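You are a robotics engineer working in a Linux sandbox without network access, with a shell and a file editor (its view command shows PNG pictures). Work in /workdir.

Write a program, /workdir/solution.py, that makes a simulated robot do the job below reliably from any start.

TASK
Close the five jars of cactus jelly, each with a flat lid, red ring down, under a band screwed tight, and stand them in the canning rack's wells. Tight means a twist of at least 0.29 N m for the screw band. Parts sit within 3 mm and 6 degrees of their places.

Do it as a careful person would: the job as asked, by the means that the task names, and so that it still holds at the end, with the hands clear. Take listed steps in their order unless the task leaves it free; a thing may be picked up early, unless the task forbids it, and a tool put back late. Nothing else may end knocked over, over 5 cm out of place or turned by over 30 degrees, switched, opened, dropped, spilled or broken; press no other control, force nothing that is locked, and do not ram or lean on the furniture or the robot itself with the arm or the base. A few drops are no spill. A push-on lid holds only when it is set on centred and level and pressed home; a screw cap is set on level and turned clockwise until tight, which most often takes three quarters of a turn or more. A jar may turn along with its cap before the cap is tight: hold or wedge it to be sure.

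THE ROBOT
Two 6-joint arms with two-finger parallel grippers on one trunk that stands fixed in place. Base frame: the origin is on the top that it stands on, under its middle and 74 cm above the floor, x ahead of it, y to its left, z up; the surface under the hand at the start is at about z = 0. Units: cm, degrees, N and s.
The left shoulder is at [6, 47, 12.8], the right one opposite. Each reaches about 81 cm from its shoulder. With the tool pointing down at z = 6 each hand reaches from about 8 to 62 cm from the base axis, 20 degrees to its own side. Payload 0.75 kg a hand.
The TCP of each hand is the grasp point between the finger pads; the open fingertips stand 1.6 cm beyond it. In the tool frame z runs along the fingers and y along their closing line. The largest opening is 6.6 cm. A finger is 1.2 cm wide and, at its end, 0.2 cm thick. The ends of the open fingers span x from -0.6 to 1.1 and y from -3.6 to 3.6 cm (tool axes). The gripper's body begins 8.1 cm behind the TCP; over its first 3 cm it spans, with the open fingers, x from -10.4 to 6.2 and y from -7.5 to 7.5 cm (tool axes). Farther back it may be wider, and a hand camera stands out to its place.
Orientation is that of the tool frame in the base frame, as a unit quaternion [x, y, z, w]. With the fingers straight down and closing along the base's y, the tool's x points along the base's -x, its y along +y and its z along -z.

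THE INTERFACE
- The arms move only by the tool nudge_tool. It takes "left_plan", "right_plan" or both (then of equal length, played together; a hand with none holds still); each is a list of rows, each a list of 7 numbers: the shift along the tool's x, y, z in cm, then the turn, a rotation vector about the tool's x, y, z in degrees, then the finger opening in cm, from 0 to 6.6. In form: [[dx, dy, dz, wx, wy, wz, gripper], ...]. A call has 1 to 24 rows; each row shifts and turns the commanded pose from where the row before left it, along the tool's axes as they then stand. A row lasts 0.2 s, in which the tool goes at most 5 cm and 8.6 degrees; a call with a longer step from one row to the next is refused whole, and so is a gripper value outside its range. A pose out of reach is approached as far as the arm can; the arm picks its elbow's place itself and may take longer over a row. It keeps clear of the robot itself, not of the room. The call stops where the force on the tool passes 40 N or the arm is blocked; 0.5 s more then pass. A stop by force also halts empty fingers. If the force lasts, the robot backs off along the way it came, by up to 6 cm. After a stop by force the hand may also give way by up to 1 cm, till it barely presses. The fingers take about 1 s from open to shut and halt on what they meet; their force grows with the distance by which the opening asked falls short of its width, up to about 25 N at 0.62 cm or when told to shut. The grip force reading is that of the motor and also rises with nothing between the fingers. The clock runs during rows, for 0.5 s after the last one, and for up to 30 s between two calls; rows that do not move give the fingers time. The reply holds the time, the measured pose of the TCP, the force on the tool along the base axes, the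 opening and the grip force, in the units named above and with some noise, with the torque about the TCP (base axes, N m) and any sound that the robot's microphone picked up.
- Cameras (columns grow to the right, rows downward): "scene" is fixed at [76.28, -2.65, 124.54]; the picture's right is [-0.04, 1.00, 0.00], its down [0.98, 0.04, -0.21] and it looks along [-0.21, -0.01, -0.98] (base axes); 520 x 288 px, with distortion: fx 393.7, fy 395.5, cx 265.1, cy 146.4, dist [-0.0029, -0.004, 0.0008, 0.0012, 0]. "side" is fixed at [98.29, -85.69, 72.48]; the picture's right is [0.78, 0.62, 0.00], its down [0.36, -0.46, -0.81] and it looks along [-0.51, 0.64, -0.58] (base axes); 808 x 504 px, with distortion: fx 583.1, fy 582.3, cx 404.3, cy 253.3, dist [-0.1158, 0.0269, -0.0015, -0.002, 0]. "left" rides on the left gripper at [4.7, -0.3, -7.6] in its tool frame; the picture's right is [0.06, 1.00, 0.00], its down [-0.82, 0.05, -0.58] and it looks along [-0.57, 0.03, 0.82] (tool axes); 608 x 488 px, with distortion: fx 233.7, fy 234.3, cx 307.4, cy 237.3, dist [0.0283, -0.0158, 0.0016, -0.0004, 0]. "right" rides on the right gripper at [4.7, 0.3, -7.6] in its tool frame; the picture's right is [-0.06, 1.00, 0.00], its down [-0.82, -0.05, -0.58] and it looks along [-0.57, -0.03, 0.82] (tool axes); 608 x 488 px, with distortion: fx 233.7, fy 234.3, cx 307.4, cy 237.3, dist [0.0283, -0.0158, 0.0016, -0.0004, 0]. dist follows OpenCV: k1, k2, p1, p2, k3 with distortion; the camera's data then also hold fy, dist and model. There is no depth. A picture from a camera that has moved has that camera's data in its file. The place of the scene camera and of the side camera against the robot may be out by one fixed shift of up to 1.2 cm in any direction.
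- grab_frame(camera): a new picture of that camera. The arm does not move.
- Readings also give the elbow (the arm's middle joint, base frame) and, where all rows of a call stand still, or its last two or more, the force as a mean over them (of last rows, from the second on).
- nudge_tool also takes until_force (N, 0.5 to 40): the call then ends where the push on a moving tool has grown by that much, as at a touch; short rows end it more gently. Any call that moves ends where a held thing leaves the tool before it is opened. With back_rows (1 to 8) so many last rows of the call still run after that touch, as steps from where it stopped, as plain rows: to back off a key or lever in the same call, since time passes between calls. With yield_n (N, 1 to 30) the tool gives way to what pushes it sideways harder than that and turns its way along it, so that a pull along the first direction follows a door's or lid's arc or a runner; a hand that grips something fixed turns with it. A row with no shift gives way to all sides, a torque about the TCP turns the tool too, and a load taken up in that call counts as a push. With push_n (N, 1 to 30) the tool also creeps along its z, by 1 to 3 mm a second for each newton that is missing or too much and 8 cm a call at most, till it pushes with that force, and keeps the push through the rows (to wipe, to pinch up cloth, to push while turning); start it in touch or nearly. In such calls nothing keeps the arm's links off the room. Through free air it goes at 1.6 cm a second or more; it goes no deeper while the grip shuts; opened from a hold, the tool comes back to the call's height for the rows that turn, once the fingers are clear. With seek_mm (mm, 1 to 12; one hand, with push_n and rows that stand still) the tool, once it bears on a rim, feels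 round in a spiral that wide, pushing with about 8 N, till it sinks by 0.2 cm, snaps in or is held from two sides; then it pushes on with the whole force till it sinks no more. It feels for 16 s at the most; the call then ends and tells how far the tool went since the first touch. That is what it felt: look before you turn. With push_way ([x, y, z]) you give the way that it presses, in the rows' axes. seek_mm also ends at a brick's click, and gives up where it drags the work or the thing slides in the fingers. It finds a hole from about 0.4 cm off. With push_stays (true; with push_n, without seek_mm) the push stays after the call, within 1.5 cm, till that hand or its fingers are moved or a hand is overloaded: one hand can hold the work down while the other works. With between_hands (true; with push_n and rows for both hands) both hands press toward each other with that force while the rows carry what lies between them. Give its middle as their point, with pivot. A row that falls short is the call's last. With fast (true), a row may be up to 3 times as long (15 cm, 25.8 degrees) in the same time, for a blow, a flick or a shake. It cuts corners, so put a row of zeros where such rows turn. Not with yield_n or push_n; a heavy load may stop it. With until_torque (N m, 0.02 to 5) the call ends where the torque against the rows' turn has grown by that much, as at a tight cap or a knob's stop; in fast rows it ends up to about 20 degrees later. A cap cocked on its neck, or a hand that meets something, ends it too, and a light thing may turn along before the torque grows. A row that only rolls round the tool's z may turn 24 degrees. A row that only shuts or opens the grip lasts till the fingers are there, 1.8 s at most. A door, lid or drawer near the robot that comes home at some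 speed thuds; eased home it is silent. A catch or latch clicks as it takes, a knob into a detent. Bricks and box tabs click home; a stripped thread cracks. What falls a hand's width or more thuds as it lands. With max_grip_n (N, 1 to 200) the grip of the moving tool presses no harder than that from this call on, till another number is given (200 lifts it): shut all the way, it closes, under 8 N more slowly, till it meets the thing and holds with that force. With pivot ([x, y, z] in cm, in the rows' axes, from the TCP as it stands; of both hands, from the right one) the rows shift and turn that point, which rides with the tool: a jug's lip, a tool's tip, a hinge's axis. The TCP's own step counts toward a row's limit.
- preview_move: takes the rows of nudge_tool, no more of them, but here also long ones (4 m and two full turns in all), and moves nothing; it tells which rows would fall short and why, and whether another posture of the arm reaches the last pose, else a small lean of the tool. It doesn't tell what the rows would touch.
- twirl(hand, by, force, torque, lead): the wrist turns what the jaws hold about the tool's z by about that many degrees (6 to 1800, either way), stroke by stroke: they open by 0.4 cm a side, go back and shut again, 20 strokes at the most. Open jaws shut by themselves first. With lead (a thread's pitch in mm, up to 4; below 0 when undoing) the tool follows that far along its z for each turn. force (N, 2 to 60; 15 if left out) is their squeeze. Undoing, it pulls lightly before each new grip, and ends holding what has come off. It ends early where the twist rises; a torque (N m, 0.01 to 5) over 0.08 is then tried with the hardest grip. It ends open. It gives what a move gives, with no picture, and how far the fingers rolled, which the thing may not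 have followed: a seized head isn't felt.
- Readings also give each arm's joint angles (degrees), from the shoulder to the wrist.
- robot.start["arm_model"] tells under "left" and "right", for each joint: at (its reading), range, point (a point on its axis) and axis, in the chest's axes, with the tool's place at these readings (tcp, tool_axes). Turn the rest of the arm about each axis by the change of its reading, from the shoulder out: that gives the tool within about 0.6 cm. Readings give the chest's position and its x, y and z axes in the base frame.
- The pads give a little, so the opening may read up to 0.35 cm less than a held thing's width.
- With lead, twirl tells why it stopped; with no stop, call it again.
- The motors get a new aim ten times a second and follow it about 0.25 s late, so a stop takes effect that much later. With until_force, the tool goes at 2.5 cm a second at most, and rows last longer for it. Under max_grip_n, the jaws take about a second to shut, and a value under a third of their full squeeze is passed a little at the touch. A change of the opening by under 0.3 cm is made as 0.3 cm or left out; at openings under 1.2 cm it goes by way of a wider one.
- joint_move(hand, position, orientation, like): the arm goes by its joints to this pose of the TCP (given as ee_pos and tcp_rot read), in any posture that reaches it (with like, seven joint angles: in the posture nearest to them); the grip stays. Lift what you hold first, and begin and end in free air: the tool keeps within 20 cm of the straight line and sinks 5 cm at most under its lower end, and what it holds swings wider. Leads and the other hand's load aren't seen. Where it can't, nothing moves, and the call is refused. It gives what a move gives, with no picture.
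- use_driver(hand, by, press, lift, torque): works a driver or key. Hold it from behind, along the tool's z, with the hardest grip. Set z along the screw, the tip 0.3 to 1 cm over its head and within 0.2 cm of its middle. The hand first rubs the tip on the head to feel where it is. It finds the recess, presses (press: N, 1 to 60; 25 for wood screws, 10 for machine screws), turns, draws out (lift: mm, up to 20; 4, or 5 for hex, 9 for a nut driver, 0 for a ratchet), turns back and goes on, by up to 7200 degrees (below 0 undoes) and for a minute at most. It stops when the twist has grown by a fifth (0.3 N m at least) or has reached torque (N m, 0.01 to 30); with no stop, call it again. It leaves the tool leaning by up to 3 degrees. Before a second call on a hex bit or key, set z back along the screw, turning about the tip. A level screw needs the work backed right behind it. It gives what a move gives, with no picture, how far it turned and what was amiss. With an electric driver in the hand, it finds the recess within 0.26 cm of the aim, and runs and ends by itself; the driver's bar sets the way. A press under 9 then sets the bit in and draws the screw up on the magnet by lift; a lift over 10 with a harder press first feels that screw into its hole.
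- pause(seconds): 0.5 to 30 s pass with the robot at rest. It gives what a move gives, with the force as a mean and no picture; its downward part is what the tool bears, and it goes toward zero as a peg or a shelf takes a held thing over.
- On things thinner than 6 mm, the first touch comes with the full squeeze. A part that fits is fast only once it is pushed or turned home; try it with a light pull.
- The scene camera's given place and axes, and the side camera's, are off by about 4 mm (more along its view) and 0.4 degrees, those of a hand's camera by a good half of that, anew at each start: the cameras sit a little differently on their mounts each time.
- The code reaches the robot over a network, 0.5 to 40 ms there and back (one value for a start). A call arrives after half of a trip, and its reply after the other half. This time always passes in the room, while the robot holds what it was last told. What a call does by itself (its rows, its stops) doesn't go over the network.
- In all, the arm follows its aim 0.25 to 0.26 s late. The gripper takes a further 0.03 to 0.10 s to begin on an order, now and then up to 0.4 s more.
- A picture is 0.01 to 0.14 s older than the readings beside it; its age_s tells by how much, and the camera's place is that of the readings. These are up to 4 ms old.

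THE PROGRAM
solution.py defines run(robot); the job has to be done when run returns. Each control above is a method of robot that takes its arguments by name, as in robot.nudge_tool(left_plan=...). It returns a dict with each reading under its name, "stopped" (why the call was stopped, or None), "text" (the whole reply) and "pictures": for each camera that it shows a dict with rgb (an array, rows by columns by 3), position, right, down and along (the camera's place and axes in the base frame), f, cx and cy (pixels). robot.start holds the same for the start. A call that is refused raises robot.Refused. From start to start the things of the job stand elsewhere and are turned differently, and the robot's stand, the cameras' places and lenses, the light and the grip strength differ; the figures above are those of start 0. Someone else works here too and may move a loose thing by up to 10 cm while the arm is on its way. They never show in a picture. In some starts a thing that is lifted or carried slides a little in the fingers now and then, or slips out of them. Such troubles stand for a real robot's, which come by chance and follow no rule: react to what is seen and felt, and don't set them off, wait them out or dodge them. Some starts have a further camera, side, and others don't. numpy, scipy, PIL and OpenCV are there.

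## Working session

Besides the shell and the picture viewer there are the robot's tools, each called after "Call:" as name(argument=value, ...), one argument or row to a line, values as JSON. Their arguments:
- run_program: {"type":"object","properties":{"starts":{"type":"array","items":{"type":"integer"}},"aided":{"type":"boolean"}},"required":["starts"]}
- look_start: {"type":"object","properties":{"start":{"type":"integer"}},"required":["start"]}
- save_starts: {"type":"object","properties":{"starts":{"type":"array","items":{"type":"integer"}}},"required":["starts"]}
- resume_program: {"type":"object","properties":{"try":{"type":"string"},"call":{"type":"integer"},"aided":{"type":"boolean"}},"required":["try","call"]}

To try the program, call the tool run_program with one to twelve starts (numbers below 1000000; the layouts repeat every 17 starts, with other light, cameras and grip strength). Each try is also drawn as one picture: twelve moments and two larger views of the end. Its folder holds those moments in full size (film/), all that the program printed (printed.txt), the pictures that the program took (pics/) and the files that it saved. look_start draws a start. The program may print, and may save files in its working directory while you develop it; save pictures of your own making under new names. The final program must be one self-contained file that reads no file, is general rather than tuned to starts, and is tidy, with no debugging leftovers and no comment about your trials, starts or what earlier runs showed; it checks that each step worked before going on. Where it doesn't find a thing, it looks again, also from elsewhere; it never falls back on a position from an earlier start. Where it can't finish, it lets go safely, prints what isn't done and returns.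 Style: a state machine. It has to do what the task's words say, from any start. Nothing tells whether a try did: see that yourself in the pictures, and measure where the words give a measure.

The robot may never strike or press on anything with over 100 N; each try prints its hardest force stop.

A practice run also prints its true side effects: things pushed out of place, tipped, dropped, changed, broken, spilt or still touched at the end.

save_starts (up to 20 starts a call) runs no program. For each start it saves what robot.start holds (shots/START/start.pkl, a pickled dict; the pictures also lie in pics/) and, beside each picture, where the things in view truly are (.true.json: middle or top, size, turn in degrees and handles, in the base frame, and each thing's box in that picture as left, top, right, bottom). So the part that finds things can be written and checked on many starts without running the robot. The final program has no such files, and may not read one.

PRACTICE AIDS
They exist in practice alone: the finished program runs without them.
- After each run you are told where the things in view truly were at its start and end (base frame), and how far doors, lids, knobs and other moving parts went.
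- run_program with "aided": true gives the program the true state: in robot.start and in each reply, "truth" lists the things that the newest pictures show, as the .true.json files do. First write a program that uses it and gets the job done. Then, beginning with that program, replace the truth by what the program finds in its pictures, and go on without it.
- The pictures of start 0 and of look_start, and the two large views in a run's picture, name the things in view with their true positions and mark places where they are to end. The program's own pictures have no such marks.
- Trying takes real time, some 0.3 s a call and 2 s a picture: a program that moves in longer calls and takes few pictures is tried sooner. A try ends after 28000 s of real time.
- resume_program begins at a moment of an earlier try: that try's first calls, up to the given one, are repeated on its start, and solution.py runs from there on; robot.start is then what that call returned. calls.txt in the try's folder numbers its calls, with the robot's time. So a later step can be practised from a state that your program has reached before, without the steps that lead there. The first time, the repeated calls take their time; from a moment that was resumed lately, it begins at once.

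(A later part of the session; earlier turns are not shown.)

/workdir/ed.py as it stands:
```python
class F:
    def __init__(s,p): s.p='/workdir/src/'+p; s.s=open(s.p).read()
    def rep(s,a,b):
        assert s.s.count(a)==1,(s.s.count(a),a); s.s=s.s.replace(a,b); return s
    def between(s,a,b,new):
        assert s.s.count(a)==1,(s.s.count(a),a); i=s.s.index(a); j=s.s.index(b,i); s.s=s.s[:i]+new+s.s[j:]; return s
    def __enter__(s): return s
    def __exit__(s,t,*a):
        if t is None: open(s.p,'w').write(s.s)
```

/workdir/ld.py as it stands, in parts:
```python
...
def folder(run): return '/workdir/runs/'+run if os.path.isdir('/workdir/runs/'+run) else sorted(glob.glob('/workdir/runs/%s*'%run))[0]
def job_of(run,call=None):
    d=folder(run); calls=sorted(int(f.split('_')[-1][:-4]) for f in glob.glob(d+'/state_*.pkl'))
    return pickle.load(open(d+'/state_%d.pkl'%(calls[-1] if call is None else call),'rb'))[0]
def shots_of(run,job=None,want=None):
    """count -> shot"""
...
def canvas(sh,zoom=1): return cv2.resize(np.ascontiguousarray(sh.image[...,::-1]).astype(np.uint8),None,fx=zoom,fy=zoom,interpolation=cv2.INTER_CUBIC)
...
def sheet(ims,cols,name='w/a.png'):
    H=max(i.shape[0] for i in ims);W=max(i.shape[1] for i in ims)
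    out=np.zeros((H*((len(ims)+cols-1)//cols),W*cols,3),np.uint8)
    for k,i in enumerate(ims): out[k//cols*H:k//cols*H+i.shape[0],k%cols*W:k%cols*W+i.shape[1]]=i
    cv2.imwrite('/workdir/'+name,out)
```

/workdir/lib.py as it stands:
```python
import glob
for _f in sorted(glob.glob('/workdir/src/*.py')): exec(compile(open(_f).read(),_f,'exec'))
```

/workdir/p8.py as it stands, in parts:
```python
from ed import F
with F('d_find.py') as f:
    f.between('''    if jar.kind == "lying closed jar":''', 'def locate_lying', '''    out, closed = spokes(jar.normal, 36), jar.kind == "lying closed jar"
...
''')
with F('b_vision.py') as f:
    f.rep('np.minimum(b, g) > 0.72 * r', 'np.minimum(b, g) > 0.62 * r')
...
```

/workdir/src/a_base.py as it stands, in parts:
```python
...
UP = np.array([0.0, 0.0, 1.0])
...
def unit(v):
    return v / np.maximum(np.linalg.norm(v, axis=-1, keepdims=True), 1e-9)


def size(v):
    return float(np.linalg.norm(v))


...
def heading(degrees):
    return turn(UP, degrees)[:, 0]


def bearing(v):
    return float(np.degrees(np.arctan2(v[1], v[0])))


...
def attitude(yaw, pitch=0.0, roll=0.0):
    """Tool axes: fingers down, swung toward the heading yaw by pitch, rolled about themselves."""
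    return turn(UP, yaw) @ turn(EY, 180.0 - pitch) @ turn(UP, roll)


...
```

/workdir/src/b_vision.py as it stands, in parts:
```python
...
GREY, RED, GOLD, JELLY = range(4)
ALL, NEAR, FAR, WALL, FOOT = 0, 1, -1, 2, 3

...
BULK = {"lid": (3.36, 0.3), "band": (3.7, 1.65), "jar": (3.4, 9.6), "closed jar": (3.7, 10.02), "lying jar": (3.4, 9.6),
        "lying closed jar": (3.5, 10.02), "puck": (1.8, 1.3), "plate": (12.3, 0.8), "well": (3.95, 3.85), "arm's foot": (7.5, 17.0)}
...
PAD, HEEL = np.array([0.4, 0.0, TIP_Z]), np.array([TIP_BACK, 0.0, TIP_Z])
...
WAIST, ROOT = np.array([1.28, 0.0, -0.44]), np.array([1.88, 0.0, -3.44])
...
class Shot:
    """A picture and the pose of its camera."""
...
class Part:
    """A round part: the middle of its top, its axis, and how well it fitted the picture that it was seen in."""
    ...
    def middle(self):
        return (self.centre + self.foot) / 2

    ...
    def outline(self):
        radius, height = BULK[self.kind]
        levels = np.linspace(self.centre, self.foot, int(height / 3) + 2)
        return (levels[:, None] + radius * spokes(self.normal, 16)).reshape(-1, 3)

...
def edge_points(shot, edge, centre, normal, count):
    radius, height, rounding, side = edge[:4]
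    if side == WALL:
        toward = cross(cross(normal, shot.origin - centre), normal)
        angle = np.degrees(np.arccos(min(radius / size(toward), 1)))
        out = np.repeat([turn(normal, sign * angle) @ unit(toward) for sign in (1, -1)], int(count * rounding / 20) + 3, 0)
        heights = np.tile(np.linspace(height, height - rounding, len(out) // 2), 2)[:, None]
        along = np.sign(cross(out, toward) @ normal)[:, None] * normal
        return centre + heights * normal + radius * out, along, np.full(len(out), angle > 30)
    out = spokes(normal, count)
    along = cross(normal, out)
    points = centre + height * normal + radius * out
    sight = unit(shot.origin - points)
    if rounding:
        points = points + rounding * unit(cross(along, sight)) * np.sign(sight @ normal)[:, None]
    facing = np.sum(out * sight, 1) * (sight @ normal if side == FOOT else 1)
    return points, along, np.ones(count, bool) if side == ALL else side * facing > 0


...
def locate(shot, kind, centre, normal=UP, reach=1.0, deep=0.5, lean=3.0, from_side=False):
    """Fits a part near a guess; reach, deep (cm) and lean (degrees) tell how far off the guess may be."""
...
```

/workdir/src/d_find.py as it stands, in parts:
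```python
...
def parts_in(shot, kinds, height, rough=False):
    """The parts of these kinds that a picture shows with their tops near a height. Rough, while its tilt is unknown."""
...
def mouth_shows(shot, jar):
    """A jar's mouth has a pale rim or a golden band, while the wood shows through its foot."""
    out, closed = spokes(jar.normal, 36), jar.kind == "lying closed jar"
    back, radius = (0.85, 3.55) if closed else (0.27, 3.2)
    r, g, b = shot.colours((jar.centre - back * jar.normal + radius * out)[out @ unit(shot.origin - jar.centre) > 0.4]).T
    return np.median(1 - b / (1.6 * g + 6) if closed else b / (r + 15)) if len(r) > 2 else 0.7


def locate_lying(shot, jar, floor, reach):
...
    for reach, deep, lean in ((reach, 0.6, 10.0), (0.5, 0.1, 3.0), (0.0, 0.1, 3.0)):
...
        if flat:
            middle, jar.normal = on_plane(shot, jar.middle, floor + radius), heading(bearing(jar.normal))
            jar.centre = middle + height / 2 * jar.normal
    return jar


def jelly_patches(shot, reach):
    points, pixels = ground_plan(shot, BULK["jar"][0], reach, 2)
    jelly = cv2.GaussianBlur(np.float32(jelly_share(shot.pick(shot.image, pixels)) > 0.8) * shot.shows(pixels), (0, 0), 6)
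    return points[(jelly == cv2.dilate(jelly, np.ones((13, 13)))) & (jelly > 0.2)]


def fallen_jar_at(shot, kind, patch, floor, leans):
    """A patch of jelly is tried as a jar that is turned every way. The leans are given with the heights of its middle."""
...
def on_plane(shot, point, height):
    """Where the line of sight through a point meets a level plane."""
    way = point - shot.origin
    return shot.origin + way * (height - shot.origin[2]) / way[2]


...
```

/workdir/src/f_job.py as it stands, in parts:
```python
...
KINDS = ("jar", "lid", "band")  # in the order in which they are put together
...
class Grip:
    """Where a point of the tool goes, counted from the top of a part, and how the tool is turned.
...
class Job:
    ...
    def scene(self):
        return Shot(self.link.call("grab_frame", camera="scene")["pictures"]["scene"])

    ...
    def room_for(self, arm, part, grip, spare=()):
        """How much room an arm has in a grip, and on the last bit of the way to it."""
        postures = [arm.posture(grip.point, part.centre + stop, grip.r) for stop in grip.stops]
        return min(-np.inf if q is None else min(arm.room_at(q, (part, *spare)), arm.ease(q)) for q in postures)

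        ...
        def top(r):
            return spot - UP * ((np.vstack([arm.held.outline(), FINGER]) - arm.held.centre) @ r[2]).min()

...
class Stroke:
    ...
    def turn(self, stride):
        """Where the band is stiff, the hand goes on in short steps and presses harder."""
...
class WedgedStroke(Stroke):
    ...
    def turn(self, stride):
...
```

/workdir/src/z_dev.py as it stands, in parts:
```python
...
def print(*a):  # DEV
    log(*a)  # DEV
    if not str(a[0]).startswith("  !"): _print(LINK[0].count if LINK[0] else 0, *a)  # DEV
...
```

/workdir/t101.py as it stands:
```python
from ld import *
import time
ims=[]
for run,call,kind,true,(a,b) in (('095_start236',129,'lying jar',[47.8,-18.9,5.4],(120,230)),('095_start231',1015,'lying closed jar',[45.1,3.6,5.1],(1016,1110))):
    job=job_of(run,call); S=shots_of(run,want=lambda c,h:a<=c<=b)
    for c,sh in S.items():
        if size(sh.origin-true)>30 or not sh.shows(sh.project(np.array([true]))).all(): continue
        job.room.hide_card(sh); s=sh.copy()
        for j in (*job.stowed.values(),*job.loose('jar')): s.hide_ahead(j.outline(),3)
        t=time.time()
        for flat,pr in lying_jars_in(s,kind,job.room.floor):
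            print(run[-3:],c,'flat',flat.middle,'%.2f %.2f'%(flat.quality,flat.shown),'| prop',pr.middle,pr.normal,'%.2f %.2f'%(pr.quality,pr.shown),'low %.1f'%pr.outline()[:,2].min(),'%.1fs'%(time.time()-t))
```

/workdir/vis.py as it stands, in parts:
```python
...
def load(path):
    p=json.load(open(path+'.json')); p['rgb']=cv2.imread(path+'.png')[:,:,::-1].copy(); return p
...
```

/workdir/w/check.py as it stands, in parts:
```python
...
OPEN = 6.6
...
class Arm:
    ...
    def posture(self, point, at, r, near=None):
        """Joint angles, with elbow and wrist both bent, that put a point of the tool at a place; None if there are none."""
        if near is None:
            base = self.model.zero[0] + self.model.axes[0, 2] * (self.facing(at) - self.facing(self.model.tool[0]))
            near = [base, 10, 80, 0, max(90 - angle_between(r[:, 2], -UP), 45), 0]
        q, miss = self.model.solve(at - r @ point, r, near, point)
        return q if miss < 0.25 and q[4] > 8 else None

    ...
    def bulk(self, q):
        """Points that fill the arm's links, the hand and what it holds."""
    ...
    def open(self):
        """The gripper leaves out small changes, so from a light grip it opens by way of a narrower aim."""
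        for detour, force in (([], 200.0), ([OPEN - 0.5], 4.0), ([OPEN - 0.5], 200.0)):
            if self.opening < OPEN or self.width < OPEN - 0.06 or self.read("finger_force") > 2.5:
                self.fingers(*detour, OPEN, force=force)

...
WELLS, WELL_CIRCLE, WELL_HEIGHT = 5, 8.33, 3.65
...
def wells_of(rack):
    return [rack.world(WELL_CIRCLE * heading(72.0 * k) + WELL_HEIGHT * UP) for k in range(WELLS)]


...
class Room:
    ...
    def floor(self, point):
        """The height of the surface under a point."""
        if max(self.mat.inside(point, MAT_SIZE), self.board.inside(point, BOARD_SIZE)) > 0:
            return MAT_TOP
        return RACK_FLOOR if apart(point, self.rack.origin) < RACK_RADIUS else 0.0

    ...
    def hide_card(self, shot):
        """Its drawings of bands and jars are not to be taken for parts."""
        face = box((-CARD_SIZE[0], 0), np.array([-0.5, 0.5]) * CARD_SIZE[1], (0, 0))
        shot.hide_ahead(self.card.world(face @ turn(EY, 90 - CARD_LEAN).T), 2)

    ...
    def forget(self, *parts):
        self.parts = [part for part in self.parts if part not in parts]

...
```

```bash
cd /workdir && python - <<'E'
from ed import F
with F('b_vision.py') as f:
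    f.rep("ALL, NEAR, FAR, WALL, FOOT, TOP = 0, 1, -1, 2, 3, 4","ALL, NEAR, FAR, WALL, FOOT = 0, 1, -1, 2, 3")
    f.rep(", (2.82, 0.0, 0.0, TOP, GREY, 0)]","]")
    f.rep(", (2.81, 0.0, 0.0, TOP, GOLD, 1)]","]")
    f.rep("facing = sight @ normal - 0.3 if side == TOP else np.sum","facing = np.sum")
with F('d_find.py') as f:
    f.between("def locate_lying(","def jelly_patches(",'''def locate_lying(shot, jar, floor, reach):
    """Fits a jar near a guess. One that lies flat is kept on the floor; one that is propped up may be seen by its top."""
    kind, flat = jar.kind, not jar.normal[2]
    face_on = not flat and unit(shot.origin - jar.centre) @ jar.normal > 0.7
    edges, (radius, height) = {"lying jar": "jar", "lying closed jar": "band"}[kind] if face_on else kind, BULK[kind]
    for reach, deep, lean in ((reach, 0.6, 10.0), (0.5, 0.1, 3.0), (0.0, 0.1, 3.0)):
        jar = locate(shot, edges, jar.centre, jar.normal, reach, deep if flat else deep + 0.4 * reach, lean if flat else 1.5 * lean)
        jar.kind = kind
        if flat:
            middle, jar.normal = on_plane(shot, jar.middle, floor + radius), heading(bearing(jar.normal))
            jar.centre = middle + height / 2 * jar.normal
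    return jar


''')
E
python t101.py; grep -n "lying\b.*true\|found lying" runs/09[135]*/log.txt | head -40 | cut -c1-200
```

```text
236 125 flat [ 51.85 -20.18   4.4 ] 0.31 1.00 | prop [ 47.73 -18.94   5.32] [0.03 0.73 0.68] 0.82 1.00 low -0.4 4.6s
231 1017 flat [44.95  4.07  3.5 ] 0.28 1.00 | prop [44.58  3.69  5.3 ] [ 0.04 -0.87  0.49] 0.53 1.00 low -0.2 4.2s
231 1019 flat [45.26  4.54  3.5 ] 0.26 1.00 | prop [44.64  3.71  5.16] [ 0.05 -0.87  0.49] 0.56 1.00 low -0.3 4.1s
231 1058 flat [44.49  6.84  3.5 ] 0.26 0.90 | prop [44.44  3.64  5.32] [ 0.07 -0.88  0.47] 0.74 1.00 low -0.1 3.9s
231 1079 flat [45.11  4.29  3.5 ] 0.30 1.00 | prop [44.59  3.65  5.35] [ 0.05 -0.86  0.5 ] 0.53 1.00 low -0.2 4.4s
231 1100 flat [46.19  4.16  3.5 ] 0.42 0.76 | prop [43.8   4.29  5.88] [ 0.21 -0.91  0.36] 0.45 0.68 low 0.8 5.2s
231 1102 flat [46.07  3.3   3.5 ] 0.28 1.00 | prop [44.63  3.73  5.3 ] [ 0.04 -0.87  0.49] 0.56 1.00 low -0.2 4.5s
runs/091_start170/log.txt:7:56 new lying jar [ 32.15 -61.51   3.4 ] lean 90.0 q 0.62 0.82 | true [32.1, -56.2, 3.4] d [ 0.02 -0.51  0.  ] tilt 90
runs/091_start170/log.txt:492:944 lying lying jar [ 32.14 -61.42   3.4 ] lean 90.0 q 0.55 1.00 | true [32.1, -56.2, 3.4] d [-0.   -0.42 -0.  ] tilt 90
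runs/091_start170/log.txt:494:947 lying lying jar [ 32.27 -61.45   3.4 ] lean 90.0 q 0.38 1.00 | true [32.1, -56.2, 3.4] d [ 0.09 -0.45  0.  ] tilt 90
runs/091_start176/log.txt:617:1269 found lying closed jar [57.7  53.54  3.5 ] lean 90.0 q 0.55 0.85 | true [50.3, 53.6, 4.5] d [ 2.18 -0.17 -1.  ] tilt 73
runs/091_start176/log.txt:619:1271 lying lying closed jar [56.27 52.39  3.5 ] lean 90.0 q 0.59 1.00 | true [50.3, 53.1, 3.5] d [ 0.76 -0.51  0.  ] tilt 88
runs/091_start176/log.txt:622:1277 lying lying closed jar [56.55 52.47  3.5 ] lean 90.0 q 0.49 1.00 | true [50.3, 53.1, 3.5] d [ 1.03 -0.39  0.  ] tilt 88
runs/091_start176/log.txt:630:1307 found lying closed jar [56.39 52.66  3.5 ] lean 90.0 q 0.48 1.00 | true [50.4, 53.1, 3.5] d [ 0.79 -0.05  0.  ] tilt 88
runs/091_start176/log.txt:632:1309 lying lying closed jar [56.38 52.5   3.5 ] lean 90.0 q 0.59 1.00 | true [50.4, 53.1, 3.5] d [ 0.77 -0.37  0.  ] tilt 88
runs/091_start176/log.txt:635:1313 lying lying closed jar [56.66 52.6   3.5 ] lean 90.0 q 0.53 1.00 | true [50.4, 53.1, 3.5] d [ 1.05 -0.31  0.  ] tilt 88
runs/091_start176/log.txt:637:1330      lying closed jar [56.66 52.6   3.5 ] lean 90.0 q 0.53 1.00 | true [50.6, 53.8, 3.5] d [ 0.85 -1.01  0.  ] tilt 88
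runs/091_start176/log.txt:639:1332      lying closed jar [56.66 52.6   3.5 ] lean 90.0 q 0.53 1.00 | true [50.7, 53.6, 3.5] d [ 0.75 -0.81  0.  ] tilt 88
runs/091_start176/log.txt:644:1351 found lying closed jar [56.18 52.9   3.5 ] lean 90.0 q 0.60 0.68 | true [50.4, 52.9, 3.5] d [ 0.56 -0.14  0.  ] tilt 88
runs/091_start176/log.txt:646:1353 lying lying closed jar [56.47 52.38  3.5 ] lean 90.0 q 0.50 1.00 | true [50.4, 52.9, 3.5] d [ 0.85 -0.55  0.  ] tilt 88
runs/091_start176/log.txt:649:1357 lying lying closed jar [56.61 52.63  3.5 ] lean 90.0 q 0.53 1.00 | true [50.4, 52.9, 3.5] d [ 0.99 -0.28  0.  ] tilt 88
runs/091_start176/log.txt:651:1372      lying closed jar [56.61 52.63  3.5 ] lean 90.0 q 0.53 1.00 | true [50.5, 53.5, 3.5] d [ 0.89 -0.88  0.  ] tilt 88
runs/091_start176/log.txt:653:1374      lying closed jar [56.61 52.63  3.5 ] lean 90.0 q 0.53 1.00 | true [50.5, 53.5, 3.5] d [ 0.89 -0.88  0.  ] tilt 88
runs/091_start176/log.txt:660:1395 found lying closed jar [56.49 53.6   3.5 ] lean 90.0 q 0.53 1.00 | true [50.5, 53.5, 3.5] d [ 0.77 -0.13  0.  ] tilt 88
runs/091_start176/log.txt:662:1397 lying lying closed jar [56.5 53.3  3.5] lean 90.0 q 0.63 1.00 | true [50.5, 53.5, 3.5] d [ 0.78 -0.37  0.  ] tilt 88
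runs/091_start176/log.txt:665:1400 lying lying closed jar [56.74 53.36  3.5 ] lean 90.0 q 0.58 1.00 | true [50.5, 53.5, 3.5] d [ 1.02 -0.35  0.  ] tilt 88
runs/091_start176/log.txt:673:1433 found lying closed jar [56.42 54.01  3.5 ] lean 90.0 q 0.46 0.98 | true [50.5, 53.5, 3.5] d [0.72 0.02 0.  ] tilt 88
runs/091_start176/log.txt:675:1435 lying lying closed jar [56.5  53.25  3.5 ] lean 90.0 q 0.60 1.00 | true [50.5, 53.5, 3.5] d [ 0.78 -0.43  0.  ] tilt 88
runs/091_start176/log.txt:678:1439 lying lying closed jar [56.73 53.42  3.5 ] lean 90.0 q 0.56 1.00 | true [50.5, 53.5, 3.5] d [ 1.01 -0.3   0.  ] tilt 88
runs/091_start176/log.txt:680:1453      lying closed jar [56.73 53.42  3.5 ] lean 90.0 q 0.56 1.00 | true [51.2, 54.0, 3.5] d [ 0.31 -0.8   0.  ] tilt 89
runs/091_start181/log.txt:7:56 new lying jar [ 22.8 -53.7   3.4] lean 90.0 q 0.51 0.72 | true [27.3, -53.0, 3.4] d [ 0.25 -0.   -0.  ] tilt 90
runs/091_start181/log.txt:38:116 found lying jar [ 68.47 -16.97   3.4 ] lean 90.0 q 0.62 1.00 | true [65.4, -20.8, 3.4] d [ 0.11  0.05 -0.  ] tilt 90
runs/091_start181/log.txt:40:118 lying lying jar [ 68.51 -16.9    3.4 ] lean 90.0 q 0.61 1.00 | true [65.4, -20.8, 3.4] d [ 0.17  0.11 -0.  ] tilt 90
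runs/091_start181/log.txt:41:127 rolled lying jar [ 68.51 -16.9    3.4 ] lean 90.0 q 0.61 1.00 | true [65.1, -20.7, 3.4] d [ 0.47  0.01 -0.  ] tilt 90
runs/091_start181/log.txt:45:133 new lying jar [ 22.79 -53.69   3.4 ] lean 90.0 q 0.57 0.78 | true [27.3, -53.0, 3.4] d [ 0.24  0.01 -0.  ] tilt 90
runs/091_start181/log.txt:81:225 new lying jar [ 22.79 -53.58   3.4 ] lean 90.0 q 0.53 0.73 | true [27.3, -53.0, 3.4] d [ 0.25  0.04 -0.  ] tilt 90
runs/091_start181/log.txt:82:227 new lying jar [ 22.87 -53.6    3.4 ] lean 90.0 q 0.58 0.85 | true [27.3, -53.0, 3.4] d [ 0.34  0.01 -0.  ] tilt 90
runs/091_start181/log.txt:83:233 new lying jar [ 68.97 -17.71   3.4 ] lean 90.0 q 0.71 0.62 | true [65.1, -20.7, 3.4] d [0.06 0.07 0.  ] tilt 90
runs/091_start181/log.txt:168:382 lying lying jar [ 69.04 -17.76   3.4 ] lean 90.0 q 0.61 1.00 | true [65.1, -20.7, 3.4] d [ 0.1   0.06 -0.  ] tilt 90
runs/091_start181/log.txt:169:390 rolled lying jar [ 69.04 -17.76   3.4 ] lean 90.0 q 0.61 1.00 | true [65.0, -20.9, 3.4] d [ 0.2   0.26 -0.  ] tilt 90
runs/091_start181/log.txt:173:396 new lying jar [ 22.76 -53.54   3.4 ] lean 90.0 q 0.57 0.75 | true [27.3, -53.0, 3.4] d [ 0.22  0.05 -0.  ] tilt 90
runs/091_start181/log.txt:174:398 new lying jar [ 22.85 -53.5    3.4 ] lean 90.0 q 0.60 0.86 | true [27.3, -53.0, 3.4] d [ 0.32  0.04 -0.  ] tilt 90
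runs/091_start181/log.txt:197:454 new lying jar [ 22.78 -53.6    3.4 ] lean 90.0 q 0.54 0.74 | true [27.3, -53.0, 3.4] d [ 0.23  0.04 -0.  ] tilt 90
runs/091_start181/log.txt:198:456 new lying jar [ 22.88 -53.57   3.4 ] lean 90.0 q 0.57 0.81 | true [27.3, -53.0, 3.4] d [ 0.34  0.03 -0.  ] tilt 90
runs/091_start181/log.txt:199:462 new lying jar [ 69.16 -18.24   3.4 ] lean 90.0 q 0.63 0.68 | true [65.0, -20.9, 3.4] d [ 0.07  0.16 -0.  ] tilt 90
runs/091_start181/log.txt:292:621 lying lying jar [ 69.23 -18.35   3.4 ] lean 90.0 q 0.58 1.00 | true [65.0, -20.9, 3.4] d [ 0.11  0.1  -0.  ] tilt 90
runs/091_start181/log.txt:293:629 rolled lying jar [ 69.23 -18.35   3.4 ] lean 90.0 q 0.58 1.00 | true [65.0, -20.9, 3.4] d [ 0.11  0.1  -0.  ] tilt 90
```

```bash
cd /workdir && cat > t103.py <<'E'
from ld import *
job=job_of('095_start231',1015); job.room.forget(job.work)
n=unit(np.array([0.04,-0.87,0.49])); jar=Part('lying closed jar',np.array([44.6,3.7,5.25])+5.01*n,n)
job.link.reading=dict(job.link.reading)
print(wells_of(job.room.rack),job.stowed.keys(),jar.centre)
for arm in job.arms:
  arm.opening=OPEN
  for bank in (0,15,-15,30,-30,50,-50):
    row=[]
    for p in (32,44,56,68,80):
        r=turn(n,bank)@attitude(bearing(n),p-jar.lean); up=turn(n,bank)@unit(UP-n*n[2])
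        before=2.1+max(n@r@(ROOT-PAD),0)
        g=Grip(ROOT,-1.7*n,r,((before,4.2),(before,0),(0,0)),up)
        q=arm.posture(ROOT,jar.centre+g.offset,r)
        pts=arm.bulk(q) if q is not None else None
        tor=min(np.hypot(np.linalg.norm((pts-w)[:,:2],axis=1)-3.75,(pts-w)[:,2]).min()-0.2 for w in wells_of(job.room.rack)) if q is not None else -9
        row.append('%5.1f %5.1f %5.1f z%4.1f'%(job.room_for(arm,jar,g),job.room_for(arm,jar,g,[job.room.rack]),tor,pts[:,2].min() if q is not None else 0))
    print(arm.hand,bank,' | '.join(row))
E
python t103.py; python - <<'E'
import cv2
im=cv2.imread(sorted(__import__('glob').glob('/workdir/runs/095_start231/pics/*left.png'),key=lambda f:int(f.split('/')[-1].split('_')[0]))[10])
import sys; sys.path.insert(0,'/workdir')
from ld import *
S=shots_of('095_start231',want=lambda c,h:c in (1017,1058,1042)); 
sheet([canvas(S[1017],3)[100:800,350:1150],canvas(S[1058],2)[:700,200:1000]],2)
E
```

```text
[array([ 61.9 , -10.32,   3.65]), array([56.47, -2.17,  3.65]), array([47.05, -4.81,  3.65]), array([ 46.65, -14.6 ,   3.65]), array([ 55.83, -18.  ,   3.65])] dict_keys([0, 4, 3]) [44.8  -0.66  7.71]
left 0  -inf  -inf  -9.0 z 0.0 |  -inf  -inf  -9.0 z 0.0 |  -inf  -inf  -9.0 z 0.0 |  -inf  -inf  -9.0 z 0.0 |  -1.0   0.3   0.1 z 2.5
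left 15  -inf  -inf  -9.0 z 0.0 |  -inf  -inf  -9.0 z 0.0 |  -inf  -inf  -9.0 z 0.0 |  -inf  -inf   0.4 z 1.4 |  -0.1   1.7  -0.1 z 1.8
left -15  -inf  -inf  -9.0 z 0.0 |  -inf  -inf  -9.0 z 0.0 |  -inf  -inf  -9.0 z 0.0 |  -inf  -inf  -9.0 z 0.0 |  -inf  -inf  -9.0 z 0.0
left 30  -inf  -inf  -9.0 z 0.0 |  -inf  -inf  -9.0 z 0.0 |  -inf  -inf   1.0 z 0.8 |  -1.3   0.4  -0.0 z 1.1 |  -1.3   2.7   0.0 z 1.6
left -30  -inf  -inf  -9.0 z 0.0 |  -inf  -inf  -9.0 z 0.0 |  -inf  -inf  -9.0 z 0.0 |  -inf  -inf  -9.0 z 0.0 |  -inf  -inf  -9.0 z 0.0
left 50  -inf  -inf  -9.0 z 0.0 |  -inf  -inf  -9.0 z 0.0 |  -inf  -inf   0.3 z 0.9 |  -1.4   0.8  -0.1 z 1.3 |  -1.7   3.1   0.3 z 1.7
left -50  -inf  -inf  -9.0 z 0.0 |  -inf  -inf  -9.0 z 0.0 |  -inf  -inf  -9.0 z 0.0 |  -inf  -inf  -9.0 z 0.0 |  -inf  -inf  -9.0 z 0.0
right 0  -2.3  -2.3   0.2 z 1.5 |  -1.9  -1.9  -0.0 z 1.5 |  -inf  -inf  -9.0 z 0.0 |  -inf  -inf  -9.0 z 0.0 |  -inf  -inf  -9.0 z 0.0
right 15  -2.1  -2.1   1.3 z 0.9 |  -1.3  -1.3   1.2 z 0.9 |  -2.2  -2.2   0.8 z 1.1 |  -inf  -inf  -9.0 z 0.0 |  -inf  -inf  -9.0 z 0.0
right -15  -2.6  -2.6   0.3 z 0.9 |  -2.4  -2.4   0.6 z 0.9 |  -inf  -inf  -9.0 z 0.0 |  -inf  -inf  -9.0 z 0.0 |  -inf  -inf  -9.0 z 0.0
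right 30  -2.6  -2.6   0.2 z 0.5 |  -1.6  -1.6   0.3 z 0.6 |  -1.2  -1.1   0.2 z 0.8 |  -1.6  -1.6  -0.0 z 1.1 |  -2.4  -2.4   0.1 z 1.6
right -30  -1.9  -1.9   0.1 z 0.5 |  -inf  -inf   0.3 z 0.6 |  -inf  -inf  -9.0 z 0.0 |  -inf  -inf  -9.0 z 0.0 |  -inf  -inf  -9.0 z 0.0
right 50  -1.8  -1.8   0.2 z 0.5 |  -1.3  -1.3   0.0 z 0.7 |  -1.1  -0.9  -0.0 z 0.9 |  -1.4  -0.7  -0.1 z 1.3 |  -2.3  -2.3   0.3 z 1.7
right -50  -inf  -inf  -9.0 z 0.0 |  -inf  -inf  -9.0 z 0.0 |  -inf  -inf  -9.0 z 0.0 |  -inf  -inf  -9.0 z 0.0 |  -inf  -inf  -9.0 z 0.0
```

```bash
cd /workdir && python - <<'E'
from ed import F
with F('d_find.py') as f:
    f.between("def fallen_jar_at(","def on_plane(",'''def fallen_jar_at(shot, kind, patch, floor, slants):
    """A patch of jelly is tried as a jar that is turned every way. The slants are given with the heights of its middle."""
    def fit(middle, normal, reach):
        return locate_lying(shot, Part(kind, middle + BULK[kind][1] / 2 * normal, normal), floor, reach)

    fits = [fit(on_plane(shot, patch, height), unit(heading(yaw) + rise * UP), 3.5) for rise, height in slants for yaw in range(0, 360, 20)]
    jar = max(fits, key=lambda fit: fit.quality * fit.shown)
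    ways = [jar] if jar.normal[2] > 0.3 else [jar, fit(jar.middle, -jar.normal, 0.6)]
    return max(ways, key=lambda way: mouth_shows(shot, way) + 0.3 * way.quality)


def lying_jars_in(shot, kind, floor):
    """The jars that lie flat, or propped up on something. floor gives the height under a point."""
    found = []
    for patch in jelly_patches(shot, 26):
        jar = fallen_jar_at(shot, kind, patch, floor(patch), [(0.0, BULK["jar"][0])])
        if jar.quality < 0.5:
            propped = fallen_jar_at(shot, kind, patch, floor(patch), [(0.05, 7.0), (0.5, 5.2), (1.2, 5.6)])
            rests = -1.2 < propped.outline()[:, 2].min() < WELL_HEIGHT + 1.0 and propped.middle[2] > floor(patch) + 4.0
            if rests and propped.lean > 8 and propped.quality > max(jar.quality + 0.08, 0.48) and propped.shown > 0.7:
                jar = propped
        found.append(jar)
    return [jar for jar in found if jar.quality > 0.43 and jar.shown > 0.55]


''')
E
cat > t104.py <<'E'
from ld import *
import time,re
# false tops
for run,call,cs in (('095_start236',129,(127,129,148)),('095_start231',1015,(1048,1050))):
    job=job_of(run,call); S=shots_of(run,want=lambda c,h:c in cs)
    for c,sh in S.items():
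        job.room.hide_card(sh)
        print(run,c,[(t.kind,t.centre.round(1),round(t.lean),round(t.quality,2),round(t.shown,2),round(size(t.centre-sh.origin))) for t in parts_in(sh,KINDS,11.0)])
# scene patches
for s in (221,225,228,232,236,230,226):
    run='095_start%d'%s; job=job_of(run); d=folder(run)
    f=sorted(glob.glob(d+'/pics/*scene.png'),key=lambda f:int(os.path.basename(f).split('_')[0]))[-1]
    j=json.load(open(f[:-3]+'json')); j['rgb']=cv2.imread(f)[...,::-1]; sh=Shot(j); job.room.hide_card(sh)
    print(s,jelly_patches(sh,80)[:,:2].round().tolist())
E
python t104.py
```

```text
095_start236 127 [('lid', array([59.1, 15.7,  4. ]), 4, np.float64(0.52), np.float64(0.96), 34)]
095_start236 129 [('lid', array([46.6, 36.2,  6. ]), 12, np.float64(0.37), np.float64(0.71), 28), ('lid', array([37.8, 25.2,  4.6]), 2, np.float64(0.48), np.float64(0.52), 24), ('lid', array([54.9, 17.5, 11.2]), 48, np.float64(0.61), np.float64(0.58), 26), ('lid', array([54.6, 25.1,  8.5]), 2, np.float64(0.45), np.float64(0.54), 27), ('lid', array([56.2, 34.8,  6. ]), 3, np.float64(0.41), np.float64(1.0), 32)]
095_start236 148 [('lid', array([36.7, 24.9,  4.5]), 2, np.float64(0.39), np.float64(0.95), 30), ('lid', array([42. , 34.2,  8.2]), 4, np.float64(0.35), np.float64(0.57), 34)]
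095_start231 1048 []
095_start231 1050 [('band', array([ 56. , -18.1,  11. ]), 0, np.float64(0.76), np.float64(0.95), 17), ('band', array([ 61.8, -10.5,  10.9]), 1, np.float64(0.73), np.float64(0.76), 23), ('band', array([46. , -7.1, 12. ]), 6, np.float64(0.43), np.float64(0.41), 24)]
221 [[31.0, -56.0], [31.0, -36.0], [42.0, -33.0], [53.0, -29.0], [59.0, -49.0]]
225 [[39.0, -32.0], [49.0, -30.0], [67.0, -31.0]]
228 [[26.0, -37.0], [40.0, -49.0], [51.0, -37.0], [67.0, -34.0]]
232 [[28.0, -53.0], [39.0, -41.0], [58.0, -40.0], [64.0, -52.0]]
236 [[30.0, -39.0], [34.0, -62.0], [46.0, -27.0], [46.0, -62.0], [56.0, -54.0]]
230 [[28.0, -32.0], [39.0, -24.0], [44.0, -45.0], [55.0, -50.0], [59.0, -31.0]]
226 [[38.0, -57.0], [39.0, -42.0]]
```

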